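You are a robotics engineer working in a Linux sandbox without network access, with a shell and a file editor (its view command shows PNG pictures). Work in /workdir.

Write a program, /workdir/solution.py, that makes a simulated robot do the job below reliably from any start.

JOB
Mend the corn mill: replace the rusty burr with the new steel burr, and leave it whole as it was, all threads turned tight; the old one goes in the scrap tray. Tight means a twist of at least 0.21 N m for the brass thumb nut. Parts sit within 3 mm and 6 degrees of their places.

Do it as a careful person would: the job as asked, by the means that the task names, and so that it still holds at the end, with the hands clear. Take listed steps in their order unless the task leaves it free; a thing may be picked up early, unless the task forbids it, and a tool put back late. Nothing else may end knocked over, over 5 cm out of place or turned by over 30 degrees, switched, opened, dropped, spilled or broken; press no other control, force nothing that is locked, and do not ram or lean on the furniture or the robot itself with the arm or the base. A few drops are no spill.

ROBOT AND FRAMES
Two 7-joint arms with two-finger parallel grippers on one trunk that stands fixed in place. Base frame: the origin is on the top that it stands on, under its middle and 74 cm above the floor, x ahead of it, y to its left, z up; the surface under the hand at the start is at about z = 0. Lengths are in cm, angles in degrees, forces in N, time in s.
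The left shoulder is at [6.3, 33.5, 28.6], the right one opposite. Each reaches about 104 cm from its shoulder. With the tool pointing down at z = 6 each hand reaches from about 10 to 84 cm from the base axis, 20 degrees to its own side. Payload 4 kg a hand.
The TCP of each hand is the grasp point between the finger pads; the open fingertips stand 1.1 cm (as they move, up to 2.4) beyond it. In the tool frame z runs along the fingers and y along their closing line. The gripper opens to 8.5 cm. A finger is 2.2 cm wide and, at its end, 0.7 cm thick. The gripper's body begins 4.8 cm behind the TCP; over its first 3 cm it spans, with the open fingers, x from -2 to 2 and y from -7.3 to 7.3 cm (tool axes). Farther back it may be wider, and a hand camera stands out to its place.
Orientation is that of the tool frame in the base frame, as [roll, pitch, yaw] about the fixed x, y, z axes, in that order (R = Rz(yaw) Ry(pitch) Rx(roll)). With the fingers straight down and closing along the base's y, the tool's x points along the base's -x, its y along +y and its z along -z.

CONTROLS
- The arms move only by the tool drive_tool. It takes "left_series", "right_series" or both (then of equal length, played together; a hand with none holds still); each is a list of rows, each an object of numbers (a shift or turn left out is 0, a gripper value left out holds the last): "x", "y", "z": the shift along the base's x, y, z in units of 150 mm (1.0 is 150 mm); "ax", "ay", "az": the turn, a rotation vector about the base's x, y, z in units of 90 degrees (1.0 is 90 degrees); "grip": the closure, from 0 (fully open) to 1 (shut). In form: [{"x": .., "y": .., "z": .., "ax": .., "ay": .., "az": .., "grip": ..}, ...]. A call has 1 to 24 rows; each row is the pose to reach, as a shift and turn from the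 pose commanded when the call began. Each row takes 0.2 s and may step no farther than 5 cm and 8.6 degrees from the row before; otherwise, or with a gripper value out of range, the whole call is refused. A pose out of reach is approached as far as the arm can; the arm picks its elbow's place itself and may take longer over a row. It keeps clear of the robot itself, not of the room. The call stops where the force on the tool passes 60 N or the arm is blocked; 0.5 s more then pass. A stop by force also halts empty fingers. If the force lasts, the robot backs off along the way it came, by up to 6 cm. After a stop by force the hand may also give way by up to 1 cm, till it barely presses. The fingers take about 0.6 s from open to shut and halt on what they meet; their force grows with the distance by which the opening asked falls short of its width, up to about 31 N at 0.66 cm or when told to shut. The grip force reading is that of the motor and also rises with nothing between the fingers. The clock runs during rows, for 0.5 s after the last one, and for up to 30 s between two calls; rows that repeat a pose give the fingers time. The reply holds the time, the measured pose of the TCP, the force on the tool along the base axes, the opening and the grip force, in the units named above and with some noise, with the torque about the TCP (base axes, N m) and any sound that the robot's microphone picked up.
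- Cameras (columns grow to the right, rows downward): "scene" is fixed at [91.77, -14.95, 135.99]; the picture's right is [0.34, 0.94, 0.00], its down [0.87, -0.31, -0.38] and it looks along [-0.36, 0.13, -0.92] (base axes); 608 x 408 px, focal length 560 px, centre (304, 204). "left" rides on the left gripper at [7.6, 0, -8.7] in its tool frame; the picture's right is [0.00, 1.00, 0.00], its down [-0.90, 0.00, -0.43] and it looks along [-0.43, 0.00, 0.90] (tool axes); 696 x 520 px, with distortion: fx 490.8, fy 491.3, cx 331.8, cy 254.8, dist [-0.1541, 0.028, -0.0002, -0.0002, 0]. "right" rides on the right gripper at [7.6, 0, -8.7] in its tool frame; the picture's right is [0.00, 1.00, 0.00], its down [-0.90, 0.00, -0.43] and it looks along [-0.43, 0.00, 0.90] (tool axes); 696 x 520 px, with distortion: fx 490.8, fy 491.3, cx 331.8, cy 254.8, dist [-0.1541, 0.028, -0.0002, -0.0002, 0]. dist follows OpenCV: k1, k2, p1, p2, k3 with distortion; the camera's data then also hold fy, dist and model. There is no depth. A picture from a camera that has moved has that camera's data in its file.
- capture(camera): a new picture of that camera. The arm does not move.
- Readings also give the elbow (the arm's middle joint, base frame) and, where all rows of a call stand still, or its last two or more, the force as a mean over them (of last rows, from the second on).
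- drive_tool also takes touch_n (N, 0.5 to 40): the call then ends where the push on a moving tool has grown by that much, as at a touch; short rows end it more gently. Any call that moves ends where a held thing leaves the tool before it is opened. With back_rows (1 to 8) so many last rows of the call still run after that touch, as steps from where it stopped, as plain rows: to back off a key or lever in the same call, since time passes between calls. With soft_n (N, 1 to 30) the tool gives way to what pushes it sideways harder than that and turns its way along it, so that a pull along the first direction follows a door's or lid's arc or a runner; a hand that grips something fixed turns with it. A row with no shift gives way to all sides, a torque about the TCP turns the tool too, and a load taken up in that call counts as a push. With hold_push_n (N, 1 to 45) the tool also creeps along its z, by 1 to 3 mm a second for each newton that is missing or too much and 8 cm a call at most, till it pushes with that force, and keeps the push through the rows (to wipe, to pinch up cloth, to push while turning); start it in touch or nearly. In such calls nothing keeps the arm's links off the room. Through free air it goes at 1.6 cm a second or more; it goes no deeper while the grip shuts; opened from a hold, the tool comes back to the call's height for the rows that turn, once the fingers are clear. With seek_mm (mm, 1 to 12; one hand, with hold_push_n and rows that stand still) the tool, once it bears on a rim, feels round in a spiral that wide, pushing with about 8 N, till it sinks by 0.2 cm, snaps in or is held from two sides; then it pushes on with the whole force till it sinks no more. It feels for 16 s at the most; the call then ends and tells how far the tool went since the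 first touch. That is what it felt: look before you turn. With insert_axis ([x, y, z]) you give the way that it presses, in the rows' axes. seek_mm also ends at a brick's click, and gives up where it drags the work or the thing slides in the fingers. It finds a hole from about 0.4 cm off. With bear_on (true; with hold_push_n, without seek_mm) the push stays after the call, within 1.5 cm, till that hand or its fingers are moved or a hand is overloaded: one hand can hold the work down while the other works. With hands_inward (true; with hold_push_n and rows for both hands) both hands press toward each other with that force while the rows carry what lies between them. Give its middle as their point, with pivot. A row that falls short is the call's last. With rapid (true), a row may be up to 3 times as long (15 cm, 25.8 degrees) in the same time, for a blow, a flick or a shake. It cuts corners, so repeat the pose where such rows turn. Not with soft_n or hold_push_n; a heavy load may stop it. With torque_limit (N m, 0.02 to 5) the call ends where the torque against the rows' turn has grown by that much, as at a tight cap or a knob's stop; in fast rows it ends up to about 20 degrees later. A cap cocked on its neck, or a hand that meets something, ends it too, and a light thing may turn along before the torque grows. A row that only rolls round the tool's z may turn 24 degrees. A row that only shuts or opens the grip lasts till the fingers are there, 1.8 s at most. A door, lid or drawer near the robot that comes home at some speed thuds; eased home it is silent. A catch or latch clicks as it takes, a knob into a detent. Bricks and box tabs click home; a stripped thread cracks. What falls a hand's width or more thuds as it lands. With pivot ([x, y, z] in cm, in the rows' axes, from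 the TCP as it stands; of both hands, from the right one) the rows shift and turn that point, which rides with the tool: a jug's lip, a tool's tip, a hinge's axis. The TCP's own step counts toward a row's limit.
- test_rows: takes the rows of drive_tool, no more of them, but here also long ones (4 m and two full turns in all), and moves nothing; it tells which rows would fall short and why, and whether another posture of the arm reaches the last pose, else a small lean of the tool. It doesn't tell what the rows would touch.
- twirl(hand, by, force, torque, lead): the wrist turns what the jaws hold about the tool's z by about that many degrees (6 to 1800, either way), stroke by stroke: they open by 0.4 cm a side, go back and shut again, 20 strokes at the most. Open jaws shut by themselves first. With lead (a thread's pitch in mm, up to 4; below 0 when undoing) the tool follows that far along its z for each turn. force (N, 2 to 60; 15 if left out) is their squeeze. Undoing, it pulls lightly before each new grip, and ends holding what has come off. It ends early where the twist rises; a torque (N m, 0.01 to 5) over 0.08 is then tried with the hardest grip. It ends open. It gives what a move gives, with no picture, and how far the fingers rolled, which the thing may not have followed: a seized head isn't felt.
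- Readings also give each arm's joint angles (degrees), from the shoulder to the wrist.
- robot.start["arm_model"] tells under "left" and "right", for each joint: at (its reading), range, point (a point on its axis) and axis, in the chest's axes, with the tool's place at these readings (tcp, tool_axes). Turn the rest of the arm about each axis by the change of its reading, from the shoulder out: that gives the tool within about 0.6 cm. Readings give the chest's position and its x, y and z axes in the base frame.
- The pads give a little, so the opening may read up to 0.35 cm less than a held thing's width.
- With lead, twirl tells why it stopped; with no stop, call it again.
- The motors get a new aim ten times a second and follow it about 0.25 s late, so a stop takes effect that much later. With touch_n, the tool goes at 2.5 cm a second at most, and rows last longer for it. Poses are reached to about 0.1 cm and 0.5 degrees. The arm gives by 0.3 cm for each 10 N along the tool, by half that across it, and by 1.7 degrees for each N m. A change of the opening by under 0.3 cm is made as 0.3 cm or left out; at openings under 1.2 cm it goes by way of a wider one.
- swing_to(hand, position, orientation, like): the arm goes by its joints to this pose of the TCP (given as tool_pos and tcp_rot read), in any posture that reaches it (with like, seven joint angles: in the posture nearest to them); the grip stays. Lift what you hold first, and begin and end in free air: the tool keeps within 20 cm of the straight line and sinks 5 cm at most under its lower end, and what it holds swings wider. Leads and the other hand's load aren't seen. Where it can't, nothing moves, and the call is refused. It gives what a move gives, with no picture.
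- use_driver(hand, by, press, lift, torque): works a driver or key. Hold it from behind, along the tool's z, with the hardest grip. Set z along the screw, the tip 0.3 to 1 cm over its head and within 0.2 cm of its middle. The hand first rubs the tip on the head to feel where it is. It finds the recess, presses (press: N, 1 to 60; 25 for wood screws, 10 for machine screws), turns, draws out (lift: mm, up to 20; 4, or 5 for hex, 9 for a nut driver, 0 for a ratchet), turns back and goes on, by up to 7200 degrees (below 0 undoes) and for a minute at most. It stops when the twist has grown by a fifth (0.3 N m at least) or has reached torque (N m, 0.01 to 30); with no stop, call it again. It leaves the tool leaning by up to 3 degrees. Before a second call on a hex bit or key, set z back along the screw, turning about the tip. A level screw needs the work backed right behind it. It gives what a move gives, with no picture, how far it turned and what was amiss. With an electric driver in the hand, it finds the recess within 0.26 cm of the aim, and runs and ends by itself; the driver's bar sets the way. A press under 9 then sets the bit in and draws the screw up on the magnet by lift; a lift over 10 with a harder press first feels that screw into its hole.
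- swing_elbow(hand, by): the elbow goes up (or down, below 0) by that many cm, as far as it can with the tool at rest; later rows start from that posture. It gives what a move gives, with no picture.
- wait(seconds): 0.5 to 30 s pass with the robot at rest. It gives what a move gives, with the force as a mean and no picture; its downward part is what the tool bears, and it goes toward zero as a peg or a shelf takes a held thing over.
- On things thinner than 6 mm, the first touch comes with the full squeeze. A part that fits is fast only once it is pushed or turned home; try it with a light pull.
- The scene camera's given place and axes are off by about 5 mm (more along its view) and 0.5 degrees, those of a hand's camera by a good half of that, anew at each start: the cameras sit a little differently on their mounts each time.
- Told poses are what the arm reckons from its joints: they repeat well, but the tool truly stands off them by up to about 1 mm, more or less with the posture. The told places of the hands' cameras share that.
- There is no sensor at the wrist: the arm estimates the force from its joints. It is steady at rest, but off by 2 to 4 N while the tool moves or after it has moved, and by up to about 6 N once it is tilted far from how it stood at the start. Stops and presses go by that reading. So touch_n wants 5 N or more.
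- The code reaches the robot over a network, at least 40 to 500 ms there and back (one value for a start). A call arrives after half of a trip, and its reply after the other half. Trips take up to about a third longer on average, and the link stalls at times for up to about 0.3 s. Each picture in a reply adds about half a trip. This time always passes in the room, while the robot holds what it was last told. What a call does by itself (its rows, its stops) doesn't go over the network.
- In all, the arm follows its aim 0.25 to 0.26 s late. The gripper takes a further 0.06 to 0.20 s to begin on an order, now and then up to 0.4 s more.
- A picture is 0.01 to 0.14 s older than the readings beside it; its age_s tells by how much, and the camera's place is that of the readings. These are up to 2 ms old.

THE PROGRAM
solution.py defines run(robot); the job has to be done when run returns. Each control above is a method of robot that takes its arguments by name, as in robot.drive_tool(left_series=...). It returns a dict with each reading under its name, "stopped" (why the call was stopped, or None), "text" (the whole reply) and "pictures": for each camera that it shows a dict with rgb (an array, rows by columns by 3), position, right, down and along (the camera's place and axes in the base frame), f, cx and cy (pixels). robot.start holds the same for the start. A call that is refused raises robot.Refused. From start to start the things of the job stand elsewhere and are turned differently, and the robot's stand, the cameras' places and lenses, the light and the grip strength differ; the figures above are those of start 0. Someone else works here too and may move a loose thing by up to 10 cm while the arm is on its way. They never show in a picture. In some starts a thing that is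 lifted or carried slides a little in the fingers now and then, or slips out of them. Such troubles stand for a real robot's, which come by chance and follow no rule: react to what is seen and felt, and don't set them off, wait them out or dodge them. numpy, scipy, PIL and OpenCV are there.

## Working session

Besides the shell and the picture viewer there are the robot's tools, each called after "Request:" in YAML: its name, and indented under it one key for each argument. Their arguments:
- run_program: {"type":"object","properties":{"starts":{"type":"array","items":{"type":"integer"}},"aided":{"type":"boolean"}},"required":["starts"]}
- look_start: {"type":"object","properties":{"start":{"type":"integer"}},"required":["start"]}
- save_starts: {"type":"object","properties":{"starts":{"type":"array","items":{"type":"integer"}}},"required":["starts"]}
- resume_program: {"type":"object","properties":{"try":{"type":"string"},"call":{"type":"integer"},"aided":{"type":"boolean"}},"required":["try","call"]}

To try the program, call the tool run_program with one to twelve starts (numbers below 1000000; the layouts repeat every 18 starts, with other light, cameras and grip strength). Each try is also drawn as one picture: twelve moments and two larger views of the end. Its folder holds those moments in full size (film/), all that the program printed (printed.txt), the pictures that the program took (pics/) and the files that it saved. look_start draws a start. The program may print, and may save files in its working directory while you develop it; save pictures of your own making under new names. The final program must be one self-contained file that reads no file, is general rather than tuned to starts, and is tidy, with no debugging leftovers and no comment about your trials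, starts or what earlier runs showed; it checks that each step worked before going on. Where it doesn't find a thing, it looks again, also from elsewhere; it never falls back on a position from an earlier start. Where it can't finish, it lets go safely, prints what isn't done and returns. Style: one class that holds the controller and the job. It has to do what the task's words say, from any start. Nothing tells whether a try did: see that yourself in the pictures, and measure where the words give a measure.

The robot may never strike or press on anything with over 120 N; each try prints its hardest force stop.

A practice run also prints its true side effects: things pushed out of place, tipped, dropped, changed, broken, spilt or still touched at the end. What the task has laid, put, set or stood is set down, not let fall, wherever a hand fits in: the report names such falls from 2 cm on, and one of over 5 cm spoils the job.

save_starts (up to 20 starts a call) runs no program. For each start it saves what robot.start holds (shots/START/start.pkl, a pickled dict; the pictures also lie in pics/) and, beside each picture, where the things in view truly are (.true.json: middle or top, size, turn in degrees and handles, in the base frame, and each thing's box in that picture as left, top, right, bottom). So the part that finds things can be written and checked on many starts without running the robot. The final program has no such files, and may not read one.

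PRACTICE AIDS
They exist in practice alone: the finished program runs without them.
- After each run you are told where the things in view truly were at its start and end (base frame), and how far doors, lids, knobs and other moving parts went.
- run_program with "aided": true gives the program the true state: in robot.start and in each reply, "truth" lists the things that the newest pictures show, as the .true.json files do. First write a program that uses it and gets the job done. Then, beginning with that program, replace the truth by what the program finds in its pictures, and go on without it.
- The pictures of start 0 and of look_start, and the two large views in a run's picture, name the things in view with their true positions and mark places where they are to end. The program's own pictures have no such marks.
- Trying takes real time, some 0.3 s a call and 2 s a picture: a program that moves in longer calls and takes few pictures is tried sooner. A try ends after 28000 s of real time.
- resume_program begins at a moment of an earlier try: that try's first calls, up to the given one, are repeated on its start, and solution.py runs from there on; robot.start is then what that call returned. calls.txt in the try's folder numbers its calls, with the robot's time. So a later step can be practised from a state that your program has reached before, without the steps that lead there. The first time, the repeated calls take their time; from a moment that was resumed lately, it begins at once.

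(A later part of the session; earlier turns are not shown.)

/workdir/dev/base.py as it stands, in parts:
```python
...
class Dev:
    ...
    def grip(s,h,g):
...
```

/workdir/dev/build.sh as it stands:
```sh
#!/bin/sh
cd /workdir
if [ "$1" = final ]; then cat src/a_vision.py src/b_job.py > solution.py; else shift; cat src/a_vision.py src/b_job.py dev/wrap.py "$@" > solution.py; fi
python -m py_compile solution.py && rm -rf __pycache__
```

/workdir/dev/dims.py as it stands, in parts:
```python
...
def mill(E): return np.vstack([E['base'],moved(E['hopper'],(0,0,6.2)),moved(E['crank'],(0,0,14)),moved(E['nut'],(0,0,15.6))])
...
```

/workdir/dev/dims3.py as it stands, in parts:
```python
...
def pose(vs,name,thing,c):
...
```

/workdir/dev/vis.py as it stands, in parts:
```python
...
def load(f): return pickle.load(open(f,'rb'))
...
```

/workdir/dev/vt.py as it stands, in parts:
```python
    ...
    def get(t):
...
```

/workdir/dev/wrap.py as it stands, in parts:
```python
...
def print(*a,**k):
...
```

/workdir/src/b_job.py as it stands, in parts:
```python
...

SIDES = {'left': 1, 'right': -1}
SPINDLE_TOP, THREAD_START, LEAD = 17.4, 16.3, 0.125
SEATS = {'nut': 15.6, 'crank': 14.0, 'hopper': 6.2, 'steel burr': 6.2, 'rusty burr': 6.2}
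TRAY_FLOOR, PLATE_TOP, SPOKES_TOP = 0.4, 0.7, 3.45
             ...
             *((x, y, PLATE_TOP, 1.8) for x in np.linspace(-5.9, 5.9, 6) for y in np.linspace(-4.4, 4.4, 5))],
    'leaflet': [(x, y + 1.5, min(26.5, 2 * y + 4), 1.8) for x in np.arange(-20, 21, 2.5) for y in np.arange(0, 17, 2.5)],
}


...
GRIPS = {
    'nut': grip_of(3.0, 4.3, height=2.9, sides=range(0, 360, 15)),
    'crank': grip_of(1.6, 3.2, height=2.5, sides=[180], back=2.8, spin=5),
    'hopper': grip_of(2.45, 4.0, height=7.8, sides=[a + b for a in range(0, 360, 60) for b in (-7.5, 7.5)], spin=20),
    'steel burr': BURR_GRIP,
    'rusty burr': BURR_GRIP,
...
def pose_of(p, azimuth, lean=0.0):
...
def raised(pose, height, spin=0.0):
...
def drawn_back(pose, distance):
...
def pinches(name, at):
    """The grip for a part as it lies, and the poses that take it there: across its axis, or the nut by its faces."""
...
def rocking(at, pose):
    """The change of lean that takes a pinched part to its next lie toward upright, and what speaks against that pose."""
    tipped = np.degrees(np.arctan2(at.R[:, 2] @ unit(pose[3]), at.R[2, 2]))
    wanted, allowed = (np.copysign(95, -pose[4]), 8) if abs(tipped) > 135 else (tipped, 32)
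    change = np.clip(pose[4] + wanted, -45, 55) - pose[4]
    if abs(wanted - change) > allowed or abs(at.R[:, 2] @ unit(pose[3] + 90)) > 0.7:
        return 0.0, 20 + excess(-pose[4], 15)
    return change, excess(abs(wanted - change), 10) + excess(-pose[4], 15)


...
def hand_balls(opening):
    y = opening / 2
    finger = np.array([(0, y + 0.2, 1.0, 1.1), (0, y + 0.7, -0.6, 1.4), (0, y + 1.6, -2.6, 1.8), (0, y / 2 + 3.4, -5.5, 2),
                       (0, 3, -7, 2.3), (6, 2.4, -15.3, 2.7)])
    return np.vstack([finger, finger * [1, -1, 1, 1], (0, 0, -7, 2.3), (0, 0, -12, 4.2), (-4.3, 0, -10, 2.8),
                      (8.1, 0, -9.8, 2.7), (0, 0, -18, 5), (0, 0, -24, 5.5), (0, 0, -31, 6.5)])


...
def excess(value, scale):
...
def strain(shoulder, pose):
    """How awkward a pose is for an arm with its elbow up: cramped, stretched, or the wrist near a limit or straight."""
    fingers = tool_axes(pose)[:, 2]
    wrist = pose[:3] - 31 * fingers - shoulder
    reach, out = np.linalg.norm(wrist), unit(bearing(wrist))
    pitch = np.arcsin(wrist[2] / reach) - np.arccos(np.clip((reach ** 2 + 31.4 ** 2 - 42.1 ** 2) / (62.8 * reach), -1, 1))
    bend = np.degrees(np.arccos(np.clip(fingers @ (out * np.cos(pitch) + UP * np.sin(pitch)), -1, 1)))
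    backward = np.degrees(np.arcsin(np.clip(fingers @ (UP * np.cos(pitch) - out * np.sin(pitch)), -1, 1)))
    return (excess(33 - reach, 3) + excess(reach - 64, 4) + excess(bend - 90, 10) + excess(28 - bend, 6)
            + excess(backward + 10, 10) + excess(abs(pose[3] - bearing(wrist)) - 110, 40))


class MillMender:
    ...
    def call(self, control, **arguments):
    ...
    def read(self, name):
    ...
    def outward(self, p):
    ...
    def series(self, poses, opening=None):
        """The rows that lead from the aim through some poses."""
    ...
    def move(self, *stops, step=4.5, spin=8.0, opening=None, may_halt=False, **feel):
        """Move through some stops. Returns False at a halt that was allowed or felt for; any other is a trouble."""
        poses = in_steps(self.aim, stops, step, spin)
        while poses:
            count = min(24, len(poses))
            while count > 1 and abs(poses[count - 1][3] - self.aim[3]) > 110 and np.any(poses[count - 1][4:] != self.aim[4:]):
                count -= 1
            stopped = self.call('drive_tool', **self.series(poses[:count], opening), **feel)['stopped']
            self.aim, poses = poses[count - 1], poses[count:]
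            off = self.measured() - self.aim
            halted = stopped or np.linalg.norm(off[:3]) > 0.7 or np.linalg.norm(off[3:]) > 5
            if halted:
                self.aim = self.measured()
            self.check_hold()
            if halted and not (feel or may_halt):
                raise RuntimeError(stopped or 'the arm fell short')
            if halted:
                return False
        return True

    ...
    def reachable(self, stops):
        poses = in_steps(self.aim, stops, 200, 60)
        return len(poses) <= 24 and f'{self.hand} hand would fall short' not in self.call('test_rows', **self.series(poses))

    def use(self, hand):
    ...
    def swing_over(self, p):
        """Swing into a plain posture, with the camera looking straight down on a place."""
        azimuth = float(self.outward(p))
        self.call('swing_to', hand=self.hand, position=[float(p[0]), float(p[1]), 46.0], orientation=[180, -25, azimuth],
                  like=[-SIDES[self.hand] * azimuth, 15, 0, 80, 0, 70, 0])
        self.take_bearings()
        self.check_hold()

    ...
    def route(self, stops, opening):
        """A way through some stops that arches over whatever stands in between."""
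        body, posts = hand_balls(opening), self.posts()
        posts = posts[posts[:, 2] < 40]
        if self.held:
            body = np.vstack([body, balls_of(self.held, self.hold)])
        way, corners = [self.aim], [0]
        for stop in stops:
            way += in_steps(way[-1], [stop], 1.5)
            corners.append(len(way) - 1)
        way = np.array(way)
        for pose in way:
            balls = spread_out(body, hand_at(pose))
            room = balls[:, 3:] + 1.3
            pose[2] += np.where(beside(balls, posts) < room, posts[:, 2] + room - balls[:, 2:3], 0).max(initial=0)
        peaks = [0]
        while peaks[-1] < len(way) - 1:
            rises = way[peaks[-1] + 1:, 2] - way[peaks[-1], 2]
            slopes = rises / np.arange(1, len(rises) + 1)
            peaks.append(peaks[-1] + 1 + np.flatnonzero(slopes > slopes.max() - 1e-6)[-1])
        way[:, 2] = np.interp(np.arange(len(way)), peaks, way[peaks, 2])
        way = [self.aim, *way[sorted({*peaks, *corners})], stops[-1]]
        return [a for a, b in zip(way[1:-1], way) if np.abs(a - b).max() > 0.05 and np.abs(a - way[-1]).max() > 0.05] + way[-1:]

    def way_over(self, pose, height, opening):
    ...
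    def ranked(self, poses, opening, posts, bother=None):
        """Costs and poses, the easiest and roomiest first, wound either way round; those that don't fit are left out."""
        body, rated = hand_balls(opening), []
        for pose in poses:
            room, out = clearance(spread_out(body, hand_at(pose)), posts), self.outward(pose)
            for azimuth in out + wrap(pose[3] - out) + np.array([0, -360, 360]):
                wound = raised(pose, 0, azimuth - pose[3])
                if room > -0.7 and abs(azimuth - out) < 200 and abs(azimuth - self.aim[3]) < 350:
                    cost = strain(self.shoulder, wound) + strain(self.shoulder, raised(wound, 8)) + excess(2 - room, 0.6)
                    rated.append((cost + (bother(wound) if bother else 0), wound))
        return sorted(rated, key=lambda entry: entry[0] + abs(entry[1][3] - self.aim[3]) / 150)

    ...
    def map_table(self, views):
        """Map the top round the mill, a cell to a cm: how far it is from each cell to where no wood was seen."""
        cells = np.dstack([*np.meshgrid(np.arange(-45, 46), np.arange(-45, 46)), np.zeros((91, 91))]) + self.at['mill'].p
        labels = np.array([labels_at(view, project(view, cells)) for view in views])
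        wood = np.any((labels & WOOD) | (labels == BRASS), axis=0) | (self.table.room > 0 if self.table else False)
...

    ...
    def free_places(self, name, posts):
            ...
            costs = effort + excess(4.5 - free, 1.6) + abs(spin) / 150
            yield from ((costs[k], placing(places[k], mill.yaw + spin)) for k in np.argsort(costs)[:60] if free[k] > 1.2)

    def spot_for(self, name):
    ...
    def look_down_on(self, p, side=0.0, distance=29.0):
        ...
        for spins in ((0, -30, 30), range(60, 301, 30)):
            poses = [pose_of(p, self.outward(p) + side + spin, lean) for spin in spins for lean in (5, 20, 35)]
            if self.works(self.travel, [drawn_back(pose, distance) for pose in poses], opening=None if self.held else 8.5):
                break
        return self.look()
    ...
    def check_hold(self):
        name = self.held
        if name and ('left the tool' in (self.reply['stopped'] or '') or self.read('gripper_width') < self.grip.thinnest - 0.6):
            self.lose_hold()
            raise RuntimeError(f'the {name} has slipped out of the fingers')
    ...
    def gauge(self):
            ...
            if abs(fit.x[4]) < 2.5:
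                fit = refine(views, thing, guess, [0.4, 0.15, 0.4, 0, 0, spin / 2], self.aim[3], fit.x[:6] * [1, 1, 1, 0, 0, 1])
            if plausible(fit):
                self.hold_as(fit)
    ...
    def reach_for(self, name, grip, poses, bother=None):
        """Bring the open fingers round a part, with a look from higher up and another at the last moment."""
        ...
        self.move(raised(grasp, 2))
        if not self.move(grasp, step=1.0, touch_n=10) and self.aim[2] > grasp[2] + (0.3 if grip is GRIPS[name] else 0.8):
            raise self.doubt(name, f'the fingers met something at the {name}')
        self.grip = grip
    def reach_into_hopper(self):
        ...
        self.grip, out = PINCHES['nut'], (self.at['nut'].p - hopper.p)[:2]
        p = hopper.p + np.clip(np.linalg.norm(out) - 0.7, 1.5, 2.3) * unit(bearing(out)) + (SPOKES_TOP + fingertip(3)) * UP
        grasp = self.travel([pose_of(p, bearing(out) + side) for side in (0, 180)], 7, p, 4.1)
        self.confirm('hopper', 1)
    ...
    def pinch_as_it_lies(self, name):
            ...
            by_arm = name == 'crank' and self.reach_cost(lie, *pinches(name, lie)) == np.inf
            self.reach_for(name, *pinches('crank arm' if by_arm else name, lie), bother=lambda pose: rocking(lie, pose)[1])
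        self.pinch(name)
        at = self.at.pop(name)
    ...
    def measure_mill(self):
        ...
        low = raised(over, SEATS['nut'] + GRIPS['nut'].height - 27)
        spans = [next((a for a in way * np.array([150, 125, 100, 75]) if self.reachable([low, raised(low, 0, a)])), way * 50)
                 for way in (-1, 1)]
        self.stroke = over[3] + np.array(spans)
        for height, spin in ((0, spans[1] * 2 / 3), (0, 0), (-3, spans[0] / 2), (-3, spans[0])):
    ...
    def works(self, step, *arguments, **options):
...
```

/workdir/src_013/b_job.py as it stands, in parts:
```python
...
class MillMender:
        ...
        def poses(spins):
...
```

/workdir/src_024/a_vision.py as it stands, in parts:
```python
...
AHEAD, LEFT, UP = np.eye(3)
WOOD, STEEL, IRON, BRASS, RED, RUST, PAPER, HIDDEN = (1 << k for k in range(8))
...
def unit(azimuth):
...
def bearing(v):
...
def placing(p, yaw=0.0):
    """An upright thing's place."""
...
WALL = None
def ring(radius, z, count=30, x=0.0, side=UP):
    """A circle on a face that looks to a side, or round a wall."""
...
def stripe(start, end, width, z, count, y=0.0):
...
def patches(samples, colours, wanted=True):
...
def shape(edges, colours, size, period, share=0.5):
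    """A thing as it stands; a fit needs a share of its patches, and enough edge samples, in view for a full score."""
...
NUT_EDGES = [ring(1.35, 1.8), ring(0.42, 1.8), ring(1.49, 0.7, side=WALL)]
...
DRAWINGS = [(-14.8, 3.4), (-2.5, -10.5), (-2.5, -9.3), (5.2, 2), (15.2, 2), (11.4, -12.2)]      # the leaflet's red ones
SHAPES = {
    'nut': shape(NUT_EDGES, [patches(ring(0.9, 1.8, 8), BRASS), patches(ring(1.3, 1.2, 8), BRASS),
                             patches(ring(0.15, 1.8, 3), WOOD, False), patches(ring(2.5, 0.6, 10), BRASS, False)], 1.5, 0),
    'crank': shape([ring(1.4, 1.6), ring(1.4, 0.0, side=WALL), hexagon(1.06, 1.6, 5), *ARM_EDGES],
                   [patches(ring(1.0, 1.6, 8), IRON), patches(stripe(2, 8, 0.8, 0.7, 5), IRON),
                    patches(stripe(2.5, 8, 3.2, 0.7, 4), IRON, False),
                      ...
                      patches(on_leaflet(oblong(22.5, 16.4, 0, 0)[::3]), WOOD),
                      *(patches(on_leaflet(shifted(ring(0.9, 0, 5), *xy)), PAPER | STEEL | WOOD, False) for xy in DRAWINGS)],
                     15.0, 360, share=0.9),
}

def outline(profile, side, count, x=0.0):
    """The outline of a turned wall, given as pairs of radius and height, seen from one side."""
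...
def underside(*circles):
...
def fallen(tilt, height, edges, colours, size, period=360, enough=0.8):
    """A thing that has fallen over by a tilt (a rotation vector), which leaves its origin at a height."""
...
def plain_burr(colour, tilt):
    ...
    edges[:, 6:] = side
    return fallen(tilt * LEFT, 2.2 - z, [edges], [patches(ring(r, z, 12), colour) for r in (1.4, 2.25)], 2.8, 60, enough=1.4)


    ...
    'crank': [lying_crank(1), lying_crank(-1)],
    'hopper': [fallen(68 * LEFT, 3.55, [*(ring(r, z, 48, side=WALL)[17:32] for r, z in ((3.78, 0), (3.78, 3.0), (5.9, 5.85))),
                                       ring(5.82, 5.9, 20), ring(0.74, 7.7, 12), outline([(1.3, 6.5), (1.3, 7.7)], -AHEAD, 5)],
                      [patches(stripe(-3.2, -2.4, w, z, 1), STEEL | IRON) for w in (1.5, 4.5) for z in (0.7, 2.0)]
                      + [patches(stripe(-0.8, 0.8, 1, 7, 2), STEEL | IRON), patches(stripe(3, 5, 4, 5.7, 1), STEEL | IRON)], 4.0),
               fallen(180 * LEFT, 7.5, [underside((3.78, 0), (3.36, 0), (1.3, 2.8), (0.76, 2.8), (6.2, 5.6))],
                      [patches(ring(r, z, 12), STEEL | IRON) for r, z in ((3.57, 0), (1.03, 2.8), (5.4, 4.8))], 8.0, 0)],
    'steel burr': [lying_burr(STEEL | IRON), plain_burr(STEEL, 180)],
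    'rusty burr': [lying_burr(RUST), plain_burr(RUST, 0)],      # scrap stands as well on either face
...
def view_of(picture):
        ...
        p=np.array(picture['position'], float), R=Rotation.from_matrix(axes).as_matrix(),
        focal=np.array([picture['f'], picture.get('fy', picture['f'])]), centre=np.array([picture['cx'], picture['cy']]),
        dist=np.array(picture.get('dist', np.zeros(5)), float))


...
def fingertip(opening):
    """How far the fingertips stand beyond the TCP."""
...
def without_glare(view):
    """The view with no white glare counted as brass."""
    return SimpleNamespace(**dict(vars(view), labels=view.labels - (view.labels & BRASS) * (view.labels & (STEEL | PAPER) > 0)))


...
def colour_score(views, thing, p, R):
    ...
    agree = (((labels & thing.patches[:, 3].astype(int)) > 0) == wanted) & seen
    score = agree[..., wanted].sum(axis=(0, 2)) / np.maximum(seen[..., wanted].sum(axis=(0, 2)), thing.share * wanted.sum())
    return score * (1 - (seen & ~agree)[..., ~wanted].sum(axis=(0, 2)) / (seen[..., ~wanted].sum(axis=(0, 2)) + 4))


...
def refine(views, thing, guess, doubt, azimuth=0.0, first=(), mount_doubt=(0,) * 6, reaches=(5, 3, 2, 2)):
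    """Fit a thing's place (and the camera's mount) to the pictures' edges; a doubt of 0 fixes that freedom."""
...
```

```bash
cd /workdir && cat > /tmp/wrapfix.py <<'EOF'
def edit(p,pairs):
    s=open(p).read()
    for a,b in pairs:
        assert s.count(a)==1,(s.count(a),a)
        s=s.replace(a,b)
    open(p,'w').write(s)
edit('src/a_vision.py',[
("""    'nut': shape(NUT_EDGES, [patches(ring(0.9, 1.8, 8), BRASS), patches(ring(1.3, 1.2, 8), BRASS),
                             patches(ring(0.15, 1.8, 3), WOOD, False), patches(ring(2.5, 0.6, 10), BRASS, False)], 1.5, 0),
""","""    'nut': shape(NUT_EDGES,
                 [patches(ring(0.9, 1.8, 8), BRASS), patches(ring(1.3, 1.2, 8), BRASS),
                  patches(ring(0.15, 1.8, 3), WOOD, False), patches(ring(2.5, 0.6, 10), BRASS, False)], 1.5, 0),
"""),
("""PAPER | STEEL | WOOD, False) for xy in DRAWINGS)],
                     15.0, 360, share=0.9),
""","""PAPER | STEEL | WOOD, False)
                        for xy in DRAWINGS)], 15.0, 360, share=0.9),
"""),
("""    return fallen(tilt * LEFT, 2.2 - z, [edges], [patches(ring(r, z, 12), colour) for r in (1.4, 2.25)], 2.8, 60, enough=1.4)
""","""    colours = [patches(ring(r, z, 12), colour) for r in (1.4, 2.25)]
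    return fallen(tilt * LEFT, 2.2 - z, [edges], colours, 2.8, 60, enough=1.4)


def lying_hopper():
    walls = [ring(r, z, 48, side=WALL)[17:32] for r, z in ((3.78, 0), (3.78, 3.0), (5.9, 5.85))]
    top = [ring(5.82, 5.9, 20), ring(0.74, 7.7, 12), outline([(1.3, 6.5), (1.3, 7.7)], -AHEAD, 5)]
    spots = [*(stripe(-3.2, -2.4, width, z, 1) for width in (1.5, 4.5) for z in (0.7, 2.0)),
             stripe(-0.8, 0.8, 1, 7, 2), stripe(3, 5, 4, 5.7, 1)]
    return fallen(68 * LEFT, 3.55, walls + top, [patches(spot, STEEL | IRON) for spot in spots], 4.0)


def upturned_hopper():
    edges = underside((3.78, 0), (3.36, 0), (1.3, 2.8), (0.76, 2.8), (6.2, 5.6))
    colours = [patches(ring(r, z, 12), STEEL | IRON) for r, z in ((3.57, 0), (1.03, 2.8), (5.4, 4.8))]
    return fallen(180 * LEFT, 7.5, [edges], colours, 8.0, 0)
"""),
("""    'hopper': [fallen(68 * LEFT, 3.55, [*(ring(r, z, 48, side=WALL)[17:32] for r, z in ((3.78, 0), (3.78, 3.0), (5.9, 5.85))),
                                       ring(5.82, 5.9, 20), ring(0.74, 7.7, 12), outline([(1.3, 6.5), (1.3, 7.7)], -AHEAD, 5)],
                      [patches(stripe(-3.2, -2.4, w, z, 1), STEEL | IRON) for w in (1.5, 4.5) for z in (0.7, 2.0)]
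                      + [patches(stripe(-0.8, 0.8, 1, 7, 2), STEEL | IRON), patches(stripe(3, 5, 4, 5.7, 1), STEEL | IRON)], 4.0),
               fallen(180 * LEFT, 7.5, [underside((3.78, 0), (3.36, 0), (1.3, 2.8), (0.76, 2.8), (6.2, 5.6))],
                      [patches(ring(r, z, 12), STEEL | IRON) for r, z in ((3.57, 0), (1.03, 2.8), (5.4, 4.8))], 8.0, 0)],
""","""    'hopper': [lying_hopper(), upturned_hopper()],
"""),
("""        focal=np.array([picture['f'], picture.get('fy', picture['f'])]), centre=np.array([picture['cx'], picture['cy']]),
        dist=np.array(picture.get('dist', np.zeros(5)), float))
""","""        focal=np.array([picture['f'], picture.get('fy', picture['f'])]),
        centre=np.array([picture['cx'], picture['cy']]), dist=np.array(picture.get('dist', np.zeros(5)), float))
"""),
("""    return SimpleNamespace(**dict(vars(view), labels=view.labels - (view.labels & BRASS) * (view.labels & (STEEL | PAPER) > 0)))
""","""    glare = (view.labels & BRASS) * (view.labels & (STEEL | PAPER) > 0)
    return SimpleNamespace(**dict(vars(view), labels=view.labels - glare))
"""),
("""    score = agree[..., wanted].sum(axis=(0, 2)) / np.maximum(seen[..., wanted].sum(axis=(0, 2)), thing.share * wanted.sum())
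    return score * (1 - (seen & ~agree)[..., ~wanted].sum(axis=(0, 2)) / (seen[..., ~wanted].sum(axis=(0, 2)) + 4))
""","""    seen, agree = seen.sum(axis=0), agree.sum(axis=0)
    score = agree[:, wanted].sum(axis=1) / np.maximum(seen[:, wanted].sum(axis=1), thing.share * wanted.sum())
    return score * (1 - (seen - agree)[:, ~wanted].sum(axis=1) / (seen[:, ~wanted].sum(axis=1) + 4))
"""),
])
edit('src/b_job.py',[
("""    'leaflet': [(x, y + 1.5, min(26.5, 2 * y + 4), 1.8) for x in np.arange(-20, 21, 2.5) for y in np.arange(0, 17, 2.5)],
""","""    'leaflet': [(x, y + 1.5, min(26.5, 2 * y + 4), 1.8)
                for x in np.arange(-20, 21, 2.5) for y in np.arange(0, 17, 2.5)],
"""),
("toward upright, and what speaks against that pose.","toward upright, and the pose's drawback."),
("""    finger = np.array([(0, y + 0.2, 1.0, 1.1), (0, y + 0.7, -0.6, 1.4), (0, y + 1.6, -2.6, 1.8), (0, y / 2 + 3.4, -5.5, 2),
                       (0, 3, -7, 2.3), (6, 2.4, -15.3, 2.7)])
""","""    finger = np.array([(0, y + 0.2, 1.0, 1.1), (0, y + 0.7, -0.6, 1.4), (0, y + 1.6, -2.6, 1.8),
                       (0, y / 2 + 3.4, -5.5, 2), (0, 3, -7, 2.3), (6, 2.4, -15.3, 2.7)])
"""),
("""    pitch = np.arcsin(wrist[2] / reach) - np.arccos(np.clip((reach ** 2 + 31.4 ** 2 - 42.1 ** 2) / (62.8 * reach), -1, 1))
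""","""    cosine = (reach ** 2 + FOREARM ** 2 - UPPER_ARM ** 2) / (2 * FOREARM * reach)
    pitch = np.arcsin(wrist[2] / reach) - np.arccos(np.clip(cosine, -1, 1))
"""),
("    wrist = pose[:3] - 31 * fingers - shoulder\n","    wrist = pose[:3] - HAND_LENGTH * fingers - shoulder\n"),
("""SIDES = {'left': 1, 'right': -1}
""","""SIDES = {'left': 1, 'right': -1}
UPPER_ARM, FOREARM, HAND_LENGTH = 42.1, 31.4, 31.0
"""),
("""            count = min(24, len(poses))
            while count > 1 and abs(poses[count - 1][3] - self.aim[3]) > 110 and np.any(poses[count - 1][4:] != self.aim[4:]):
                count -= 1
""","""            count, turns = min(24, len(poses)), abs(np.array(poses) - self.aim)[:, 3:]
            while count > 1 and turns[count - 1, 0] > 110 and turns[count - 1, 1:].any():
                count -= 1
"""),
("""        return len(poses) <= 24 and f'{self.hand} hand would fall short' not in self.call('test_rows', **self.series(poses))
""","""        return (len(poses) <= 24
                and f'{self.hand} hand would fall short' not in self.call('test_rows', **self.series(poses)))
"""),
("""position=[float(p[0]), float(p[1]), 46.0], orientation=[180, -25, azimuth],
                  like=""","""position=[float(p[0]), float(p[1]), 46.0],
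                  orientation=[180, -25, azimuth], like="""),
("""        return [a for a, b in zip(way[1:-1], way) if np.abs(a - b).max() > 0.05 and np.abs(a - way[-1]).max() > 0.05] + way[-1:]
""","""        return [a for a, b in zip(way[1:-1], way) if min(abs(a - b).max(), abs(a - way[-1]).max()) > 0.05] + way[-1:]
"""),
("wound either way round; those that don't fit are left out.","wound either way round, less those that don't fit."),
("""                    cost = strain(self.shoulder, wound) + strain(self.shoulder, raised(wound, 8)) + excess(2 - room, 0.6)
""","""                    cost = sum(strain(self.shoulder, raised(wound, z)) for z in (0, 8)) + excess(2 - room, 0.6)
"""),
("""        cells = np.dstack([*np.meshgrid(np.arange(-45, 46), np.arange(-45, 46)), np.zeros((91, 91))]) + self.at['mill'].p
""","""        cells = np.stack(np.meshgrid(np.arange(-45, 46), np.arange(-45, 46), [0]), axis=-1)[:, :, 0] + self.at['mill'].p
"""),
("""            yield from ((costs[k], placing(places[k], mill.yaw + spin)) for k in np.argsort(costs)[:60] if free[k] > 1.2)
""","""            for k in np.argsort(costs)[:60]:
                if free[k] > 1.2:
                    yield costs[k], placing(places[k], mill.yaw + spin)
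"""),
("""            poses = [pose_of(p, self.outward(p) + side + spin, lean) for spin in spins for lean in (5, 20, 35)]
            if self.works(self.travel, [drawn_back(pose, distance) for pose in poses], opening=None if self.held else 8.5):
""","""            poses = [drawn_back(pose_of(p, self.outward(p) + side + spin, lean), distance)
                     for spin in spins for lean in (5, 20, 35)]
            if self.works(self.travel, poses, opening=None if self.held else 8.5):
"""),
("""        name = self.held
        if name and ('left the tool' in (self.reply['stopped'] or '') or self.read('gripper_width') < self.grip.thinnest - 0.6):
""","""        name, stopped = self.held, self.reply['stopped'] or ''
        if name and ('left the tool' in stopped or self.read('gripper_width') < self.grip.thinnest - 0.6):
"""),
("""                fit = refine(views, thing, guess, [0.4, 0.15, 0.4, 0, 0, spin / 2], self.aim[3], fit.x[:6] * [1, 1, 1, 0, 0, 1])
""","""                level = fit.x[:6] * [1, 1, 1, 0, 0, 1]
                fit = refine(views, thing, guess, [0.4, 0.15, 0.4, 0, 0, spin / 2], self.aim[3], level)
"""),
("""        if not self.move(grasp, step=1.0, touch_n=10) and self.aim[2] > grasp[2] + (0.3 if grip is GRIPS[name] else 0.8):
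""","""        halted = not self.move(grasp, step=1.0, touch_n=10)
        if halted and self.aim[2] > grasp[2] + (0.3 if grip is GRIPS[name] else 0.8):
"""),
("""        p = hopper.p + np.clip(np.linalg.norm(out) - 0.7, 1.5, 2.3) * unit(bearing(out)) + (SPOKES_TOP + fingertip(3)) * UP
""","""        radius = np.clip(np.linalg.norm(out) - 0.7, 1.5, 2.3)
        p = hopper.p + radius * unit(bearing(out)) + (SPOKES_TOP + fingertip(3)) * UP
"""),
("""            self.reach_for(name, *pinches('crank arm' if by_arm else name, lie), bother=lambda pose: rocking(lie, pose)[1])
""","""            grip, poses = pinches('crank arm' if by_arm else name, lie)
            self.reach_for(name, grip, poses, bother=lambda pose: rocking(lie, pose)[1])
"""),
("""        spans = [next((a for a in way * np.array([150, 125, 100, 75]) if self.reachable([low, raised(low, 0, a)])), way * 50)
                 for way in (-1, 1)]
""","""        spans = [way * next((a for a in (150, 125, 100, 75) if self.reachable([low, raised(low, 0, way * a)])), 50)
                 for way in (-1, 1)]
"""),
])
EOF
python /tmp/wrapfix.py && awk 'length>120{print FILENAME":"FNR":"length": "$0}' src/*.py
cat > /tmp/eq.py <<'EOF'
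import numpy as np,pickle
A={};B={}
exec(open('src_024/a_vision.py').read()+open('src_024/b_job.py').read(),A); exec(open('src/a_vision.py').read()+open('src/b_job.py').read(),B)
for n in A['SHAPES']:
    for a,b in zip([A['SHAPES'][n],*A['FALLEN'].get(n,[])],[B['SHAPES'][n],*B['FALLEN'].get(n,[])],strict=True):
        assert np.allclose(a.edges,b.edges) and np.allclose(a.patches,b.patches) and a.enough==b.enough and a.size==b.size and a.period==b.period and np.allclose(a.rest.R,b.rest.R) and np.allclose(a.rest.p,b.rest.p),n
st=pickle.load(open('shots/1/start.pkl','rb'))
r=[G['search']([G['view_of'](st['pictures']['scene'])],G['SHAPES']['mill'],G['placing']((45,0,0)),[55,55,0,0,0,180]) for G in (A,B)]
print([(x.p,x.edges,x.colours) for x in r])
v=[G['without_glare'](G['view_of'](st['pictures']['right'])).labels for G in (A,B)]; print((v[0]==v[1]).all(),v[1].dtype)
rng=np.random.default_rng(0)
for _ in range(200):
    p=np.r_[rng.uniform(10,70,3),rng.uniform(-90,90,2),0]; assert abs(A['strain'](np.array([6,-33,28.]),p)-B['strain'](np.array([6,-33,28.]),p))<1e-6
print((np.stack(np.meshgrid(np.arange(-45, 46), np.arange(-45, 46), [0]), axis=-1)[:, :, 0]==np.dstack([*np.meshgrid(np.arange(-45, 46), np.arange(-45, 46)), np.zeros((91, 91))])).all())
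EOF
python /tmp/eq.py; sh dev/build.sh dev; for s in 1 10; do timeout 250 python dev/dry.py $s 2>&1 | tail -2; done
```

```text
[(array([ 42.9426228 , -26.78065051,   0.        ]), np.float64(0.6004990777634099), np.float64(0.7420634920634921)), (array([ 42.9426228 , -26.78065051,   0.        ]), np.float64(0.6004990777634099), np.float64(0.7420634920634921))]
True uint8
True
t342 The mill is mended.
t342 cpu 6
t317 The mill is mended.
t317 cpu 5
```

```bash
cd /workdir && sh dev/build.sh final && cp -r src src_025 && md5sum solution.py && wc -l solution.py
```

```text
4ebc31c9f0f79b698eac080d304f31e2  solution.py
1562 solution.py
```

Request:
run_program:
  starts: [119,120,121,122,123,124,125,126,127,128,129,130]

```text
start 119: the program ran to its end; ended at 449 s after 276 calls; force stops 0; side effects: none; picture: runs/025_start119/film.png
truly, at the start (base frame, cm): steel burr middle [48.0, -36.3, 1.1], turned 92.0 degrees; mill hopper middle [43.0, -27.0, 10.0], turned 0.0 degrees; mill crank middle [47.9, -27.0, 16.7], turned 0.0 degrees; brass thumb nut middle [43.0, -27.0, 16.5], turned 0.0 degrees; rusty burr middle [43.0, -27.0, 7.3], turned 0.0 degrees; scrap top [70.1, -22.5, 0.4], turned 34.0 degrees; leaflet middle [49.8, 13.7, 13.3], turned 18.0 degrees
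truly, at the end (base frame, cm): steel burr middle [43.0, -27.0, 7.3], turned 60.0 degrees; mill hopper middle [43.0, -27.0, 10.0], turned 1.0 degrees; mill crank middle [47.9, -27.1, 16.7], turned -1.0 degrees; brass thumb nut middle [43.0, -27.0, 16.5], turned 56.0 degrees; rusty burr middle [70.0, -22.3, 1.5], turned 0.0 degrees; scrap top [70.1, -22.5, 0.4], turned 34.0 degrees
Trouble: the crank has moved
The mill is mended.

start 120: the program ran to its end; ended at 519 s after 289 calls; force stops 0; side effects: none; picture: runs/025_start120/film.png
truly, at the start (base frame, cm): steel burr middle [57.8, -24.2, 1.1], turned 36.0 degrees; mill hopper middle [43.0, -27.0, 10.0], turned 0.0 degrees; mill crank middle [47.9, -27.0, 16.7], turned 0.0 degrees; brass thumb nut middle [43.0, -27.0, 16.5], turned 0.0 degrees; rusty burr middle [43.0, -27.0, 7.3], turned 0.0 degrees; scrap top [72.1, -31.9, 0.4], turned -21.0 degrees; leaflet middle [44.3, 8.6, 13.3], turned -19.0 degrees
truly, at the end (base frame, cm): steel burr middle [43.0, -27.0, 7.3], turned 0.0 degrees; mill hopper middle [43.0, -26.9, 10.0], turned 0.0 degrees; mill crank middle [47.9, -27.1, 16.7], turned -2.0 degrees; brass thumb nut middle [43.0, -27.0, 16.5], turned 100.0 degrees; rusty burr middle [72.4, -31.6, 1.5], turned 0.0 degrees; scrap top [72.1, -31.9, 0.4], turned -21.0 degrees; leaflet middle [44.4, 9.1, 13.3], turned -17.0 degrees
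Trouble: the crank has slipped out of the fingers
The mill is mended.

start 121: the program ran to its end; ended at 660 s after 311 calls; force stops 0; side effects: none; picture: runs/025_start121/film.png
truly, at the start (base frame, cm): steel burr middle [21.0, -2.7, 1.1], turned 166.0 degrees; mill hopper middle [17.0, -17.0, 10.0], turned 90.0 degrees; mill crank middle [17.0, -12.1, 16.7], turned 90.0 degrees; brass thumb nut middle [17.0, -17.0, 16.5], turned 90.0 degrees; scrap top [16.3, 15.7, 0.4], turned 77.0 degrees
truly, at the end (base frame, cm): steel burr middle [16.9, -17.0, 7.3], turned -30.0 degrees; mill hopper middle [17.0, -17.1, 10.0], turned -150.0 degrees; mill crank middle [17.1, -12.1, 16.7], turned 89.0 degrees; brass thumb nut middle [17.0, -17.0, 16.5], turned -65.0 degrees; rusty burr middle [16.1, 15.6, 1.5], turned 50.0 degrees; scrap top [16.3, 15.7, 0.4], turned 77.0 degrees; scrap tray middle [16.3, 15.7, 1.3], turned 77.0 degrees
Trouble: the crank has slipped out of the fingers
Trouble: the fingers met something at the crank
The mill is mended.

start 122: the program ran to its end; ended at 413 s after 261 calls; force stops 0; side effects: none; picture: runs/025_start122/film.png
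truly, at the start (base frame, cm): steel burr middle [53.5, -34.3, 1.1], turned -46.0 degrees; mill hopper middle [43.0, -27.0, 10.0], turned 0.0 degrees; mill crank middle [47.9, -27.0, 16.7], turned 0.0 degrees; brass thumb nut middle [43.0, -27.0, 16.5], turned 0.0 degrees; rusty burr middle [43.0, -27.0, 7.3], turned 0.0 degrees; scrap top [68.0, -16.9, 0.4], turned 137.0 degrees; leaflet middle [44.4, 15.5, 13.3], turned 10.0 degrees
truly, at the end (base frame, cm): steel burr middle [43.0, -27.0, 7.3], turned -59.0 degrees; mill hopper middle [43.1, -27.0, 10.0], turned 0.0 degrees; mill crank middle [47.9, -27.2, 16.7], turned -2.0 degrees; brass thumb nut middle [43.0, -27.0, 16.5], turned -174.0 degrees; rusty burr middle [67.9, -17.1, 1.5], turned 0.0 degrees; scrap top [68.0, -16.9, 0.4], turned 137.0 degrees
The mill is mended.

start 123: the program ran to its end; ended at 428 s after 264 calls; force stops 0; side effects: none; picture: runs/025_start123/film.png
truly, at the start (base frame, cm): steel burr middle [58.4, -11.1, 1.1], turned 154.0 degrees; mill hopper middle [53.0, -27.0, 10.0], turned 0.0 degrees; mill crank middle [57.9, -27.0, 16.7], turned 0.0 degrees; brass thumb nut middle [53.0, -27.0, 16.5], turned 0.0 degrees; rusty burr middle [53.0, -27.0, 7.3], turned 0.0 degrees; scrap top [78.3, -21.5, 0.4], turned -19.0 degrees
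truly, at the end (base frame, cm): steel burr middle [52.9, -27.0, 7.3], turned 120.0 degrees; mill hopper middle [52.9, -27.0, 10.0], turned 0.0 degrees; mill crank middle [57.9, -27.2, 16.7], turned -2.0 degrees; brass thumb nut middle [53.0, -27.0, 16.5], turned -163.0 degrees; rusty burr middle [78.1, -21.4, 1.5], turned 30.0 degrees; scrap top [78.3, -21.5, 0.4], turned -19.0 degrees; leaflet middle [61.4, 10.9, 13.3], turned 7.0 degrees
The mill is mended.

start 124: the program ran to its end; ended at 480 s after 269 calls; force stops 0; side effects: none; picture: runs/025_start124/film.png
truly, at the start (base frame, cm): steel burr middle [24.5, 6.1, 1.1], turned 136.0 degrees; mill hopper middle [17.0, -7.0, 10.0], turned 90.0 degrees; mill crank middle [17.0, -2.1, 16.7], turned 90.0 degrees; brass thumb nut middle [17.0, -7.0, 16.5], turned 90.0 degrees; rusty burr middle [17.0, -7.0, 7.3], turned 90.0 degrees; scrap top [13.1, 18.6, 0.4], turned 91.0 degrees
truly, at the end (base frame, cm): steel burr middle [17.0, -7.0, 7.3], turned 150.0 degrees; mill hopper middle [17.0, -7.0, 10.0], turned 90.0 degrees; mill crank middle [17.2, -2.1, 16.7], turned 88.0 degrees; brass thumb nut middle [17.0, -7.0, 16.5], turned -171.0 degrees; rusty burr middle [13.0, 18.7, 1.5], turned 50.0 degrees; scrap top [13.1, 18.6, 0.4], turned 91.0 degrees; scrap tray middle [13.1, 18.6, 1.3], turned 91.0 degrees
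Trouble: the arm finds no way there
The mill is mended.

start 125: the program ran to its end; ended at 550 s after 299 calls; force stops 0; side effects: none; picture: runs/025_start125/film.png
truly, at the start (base frame, cm): steel burr middle [67.4, -26.1, 1.1], turned -135.0 degrees; mill hopper middle [53.0, -27.0, 10.0], turned 0.0 degrees; mill crank middle [57.9, -27.0, 16.7], turned 0.0 degrees; brass thumb nut middle [53.0, -27.0, 16.5], turned 0.0 degrees; rusty burr middle [53.0, -27.0, 7.3], turned 0.0 degrees; scrap top [82.4, -17.3, 0.4], turned -20.0 degrees; leaflet middle [43.8, 6.8, 13.3], turned 7.0 degrees
truly, at the end (base frame, cm): steel burr middle [53.0, -27.0, 7.3], turned -120.0 degrees; mill hopper middle [53.0, -27.0, 10.0], turned 0.0 degrees; mill crank middle [57.9, -27.1, 16.7], turned -2.0 degrees; brass thumb nut middle [53.0, -27.0, 16.5], turned 108.0 degrees; rusty burr middle [82.3, -17.1, 1.5], turned 30.0 degrees; scrap top [82.4, -17.3, 0.4], turned -20.0 degrees; leaflet middle [43.8, 6.8, 13.3], turned 7.0 degrees
Trouble: the hopper has slipped out of the fingers
Trouble: the rusty burr has slipped out of the fingers
The mill is mended.

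start 126: the program ran to its end; ended at 449 s after 269 calls; force stops 0; side effects: none; picture: runs/025_start126/film.png
truly, at the start (base frame, cm): steel burr middle [43.7, 14.8, 1.1], turned 132.0 degrees; mill hopper middle [42.4, -2.8, 10.0], turned 45.0 degrees; mill crank middle [45.9, 0.6, 16.7], turned 45.0 degrees; brass thumb nut middle [42.4, -2.8, 16.5], turned 45.0 degrees; rusty burr middle [42.4, -2.8, 7.3], turned 45.0 degrees; scrap top [62.2, 19.3, 0.4], turned 50.0 degrees; leaflet middle [21.2, 18.6, 13.3], turned 36.0 degrees
truly, at the end (base frame, cm): steel burr middle [42.5, -2.8, 7.3], turned 105.0 degrees; mill hopper middle [42.5, -2.8, 10.0], turned 45.0 degrees; mill crank middle [45.9, 0.6, 16.7], turned 44.0 degrees; brass thumb nut middle [42.4, -2.8, 16.5], turned -98.0 degrees; rusty burr middle [62.0, 19.4, 1.5], turned 100.0 degrees; scrap top [62.2, 19.3, 0.4], turned 50.0 degrees; leaflet middle [21.2, 18.6, 13.3], turned 36.0 degrees
The mill is mended.

start 127: the program ran to its end; ended at 468 s after 271 calls; force stops 0; side effects: none; picture: runs/025_start127/film.png
truly, at the start (base frame, cm): steel burr middle [50.7, -37.2, 1.1], turned 46.0 degrees; mill hopper middle [43.0, -27.0, 10.0], turned 0.0 degrees; mill crank middle [47.9, -27.0, 16.7], turned 0.0 degrees; brass thumb nut middle [43.0, -27.0, 16.5], turned 0.0 degrees; rusty burr middle [43.0, -27.0, 7.3], turned 0.0 degrees; scrap top [69.5, -23.3, 0.4], turned -31.0 degrees; leaflet middle [46.1, 15.1, 13.3], turned 12.0 degrees; scrap tray middle [69.5, -23.3, 1.3], turned -31.0 degrees
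truly, at the end (base frame, cm): steel burr middle [43.0, -27.0, 7.3], turned 0.0 degrees; mill hopper middle [43.0, -27.1, 10.0], turned 0.0 degrees; mill crank middle [47.9, -27.1, 16.7], turned -1.0 degrees; brass thumb nut middle [43.0, -27.0, 16.5], turned 84.0 degrees; rusty burr middle [69.4, -23.1, 1.5], turned 0.0 degrees; scrap top [69.5, -23.3, 0.4], turned -31.0 degrees; scrap tray middle [69.5, -23.3, 1.3], turned -31.0 degrees
The mill is mended.

start 128: the program ran to its end; ended at 501 s after 309 calls; force stops 0; side effects: none; picture: runs/025_start128/film.png
truly, at the start (base frame, cm): steel burr middle [40.7, 13.4, 1.1], turned -77.0 degrees; mill hopper middle [49.5, 4.2, 10.0], turned 45.0 degrees; mill crank middle [53.0, 7.7, 16.7], turned 45.0 degrees; brass thumb nut middle [49.5, 4.2, 16.5], turned 45.0 degrees; rusty burr middle [49.5, 4.2, 7.3], turned 45.0 degrees; scrap top [68.2, 19.8, 0.4], turned 69.0 degrees; leaflet middle [21.5, 17.8, 13.3], turned 41.0 degrees
truly, at the end (base frame, cm): steel burr middle [49.5, 4.3, 7.3], turned -75.0 degrees; mill hopper middle [49.6, 4.2, 10.0], turned 45.0 degrees; mill crank middle [53.1, 7.6, 16.7], turned 43.0 degrees; brass thumb nut middle [49.5, 4.2, 16.5], turned -94.0 degrees; rusty burr middle [68.6, 20.2, 1.5], turned 80.0 degrees; scrap top [68.2, 19.8, 0.4], turned 69.0 degrees; leaflet middle [21.5, 17.8, 13.3], turned 41.0 degrees
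Trouble: the arm fell short
Trouble: the arm fell short
Trouble: the arm fell short
Trouble: the arm fell short
Trouble: the arm fell short
Trouble: the arm fell short
Trouble: the arm fell short
Trouble: the arm fell short
The mill is mended.

start 129: the program ran to its end; ended at 545 s after 307 calls; force stops 0; side effects: none; picture: runs/025_start129/film.png
truly, at the start (base frame, cm): steel burr middle [55.3, 2.9, 1.1], turned -92.0 degrees; mill hopper middle [42.4, -2.8, 10.0], turned 45.0 degrees; mill crank middle [45.9, 0.6, 16.7], turned 45.0 degrees; brass thumb nut middle [42.4, -2.8, 16.5], turned 45.0 degrees; rusty burr middle [42.4, -2.8, 7.3], turned 45.0 degrees; scrap top [67.4, 15.9, 0.4], turned 83.0 degrees; leaflet middle [25.2, 15.7, 13.3], turned 50.0 degrees; scrap tray middle [67.4, 15.9, 1.3], turned 83.0 degrees
truly, at the end (base frame, cm): steel burr middle [42.5, -2.9, 7.3], turned -75.0 degrees; mill hopper middle [42.4, -2.8, 10.0], turned 165.0 degrees; mill crank middle [46.0, 0.5, 16.7], turned 43.0 degrees; brass thumb nut middle [42.4, -2.8, 16.5], turned -110.0 degrees; rusty burr middle [67.7, 15.8, 1.5], turned -20.0 degrees; scrap top [67.4, 15.9, 0.4], turned 83.0 degrees; leaflet middle [25.2, 15.7, 13.3], turned 50.0 degrees
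Trouble: the hopper has slipped out of the fingers
Trouble: the hopper has moved
The mill is mended.

start 130: the program ran to its end; ended at 465 s after 261 calls; force stops 0; side effects: none; picture: runs/025_start130/film.png
truly, at the start (base frame, cm): steel burr middle [62.4, -12.4, 1.1], turned -3.0 degrees; mill hopper middle [53.0, -27.0, 10.0], turned 0.0 degrees; mill crank middle [57.9, -27.0, 16.7], turned 0.0 degrees; brass thumb nut middle [53.0, -27.0, 16.5], turned 0.0 degrees; rusty burr middle [53.0, -27.0, 7.3], turned 0.0 degrees; scrap top [77.7, -30.2, 0.4], turned 0.0 degrees; leaflet middle [54.1, 15.4, 13.3], turned 12.0 degrees
truly, at the end (base frame, cm): steel burr middle [53.0, -27.1, 7.3], turned 0.0 degrees; mill hopper middle [53.0, -27.0, 10.0], turned 0.0 degrees; mill crank middle [57.9, -27.2, 16.7], turned -2.0 degrees; brass thumb nut middle [53.0, -27.0, 16.5], turned -178.0 degrees; rusty burr middle [77.7, -30.4, 1.5], turned -30.0 degrees; scrap top [77.7, -30.2, 0.4], turned 0.0 degrees; leaflet middle [54.1, 15.4, 13.3], turned 12.0 degrees
The mill is mended.
```

```bash
cd /workdir
ls runs/025_start128 runs/025_start128/pics | head -30; cat runs/025_start128/printed.txt; sed -n 1,400p runs/025_start128/calls.txt | cut -c1-150 | awk 'NR>=1 && NR<=20'
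```

```text
runs/025_start128:
calls.txt
film
film.png
pics
printed.txt
solution.py

runs/025_start128/pics:
000_left.json
000_left.png
000_right.json
000_right.png
000_scene.json
000_scene.png
004_right.json
004_right.png
010_right.json
010_right.png
012_right.json
012_right.png
015_right.json
015_right.png
017_right.json
017_right.png
024_right.json
024_right.png
026_right.json
026_right.png
078_right.json
Trouble: the arm fell short
Trouble: the arm fell short
Trouble: the arm fell short
Trouble: the arm fell short
Trouble: the arm fell short
Trouble: the arm fell short
Trouble: the arm fell short
Trouble: the arm fell short
The mill is mended.
1 3.4 s drive_tool
2 10.7 s swing_to
3 10.8 s capture
4 13.2 s drive_tool
5 13.3 s test_rows
6 13.5 s test_rows
7 16.7 s drive_tool
8 16.8 s capture
9 20.2 s drive_tool
10 20.4 s capture
11 23.1 s drive_tool
12 23.3 s capture
13 26.1 s drive_tool
14 26.2 s capture
15 30.2 s test_rows
16 30.5 s test_rows
17 30.8 s test_rows
18 30.9 s test_rows
19 32.3 s drive_tool
20 32.5 s capture
```

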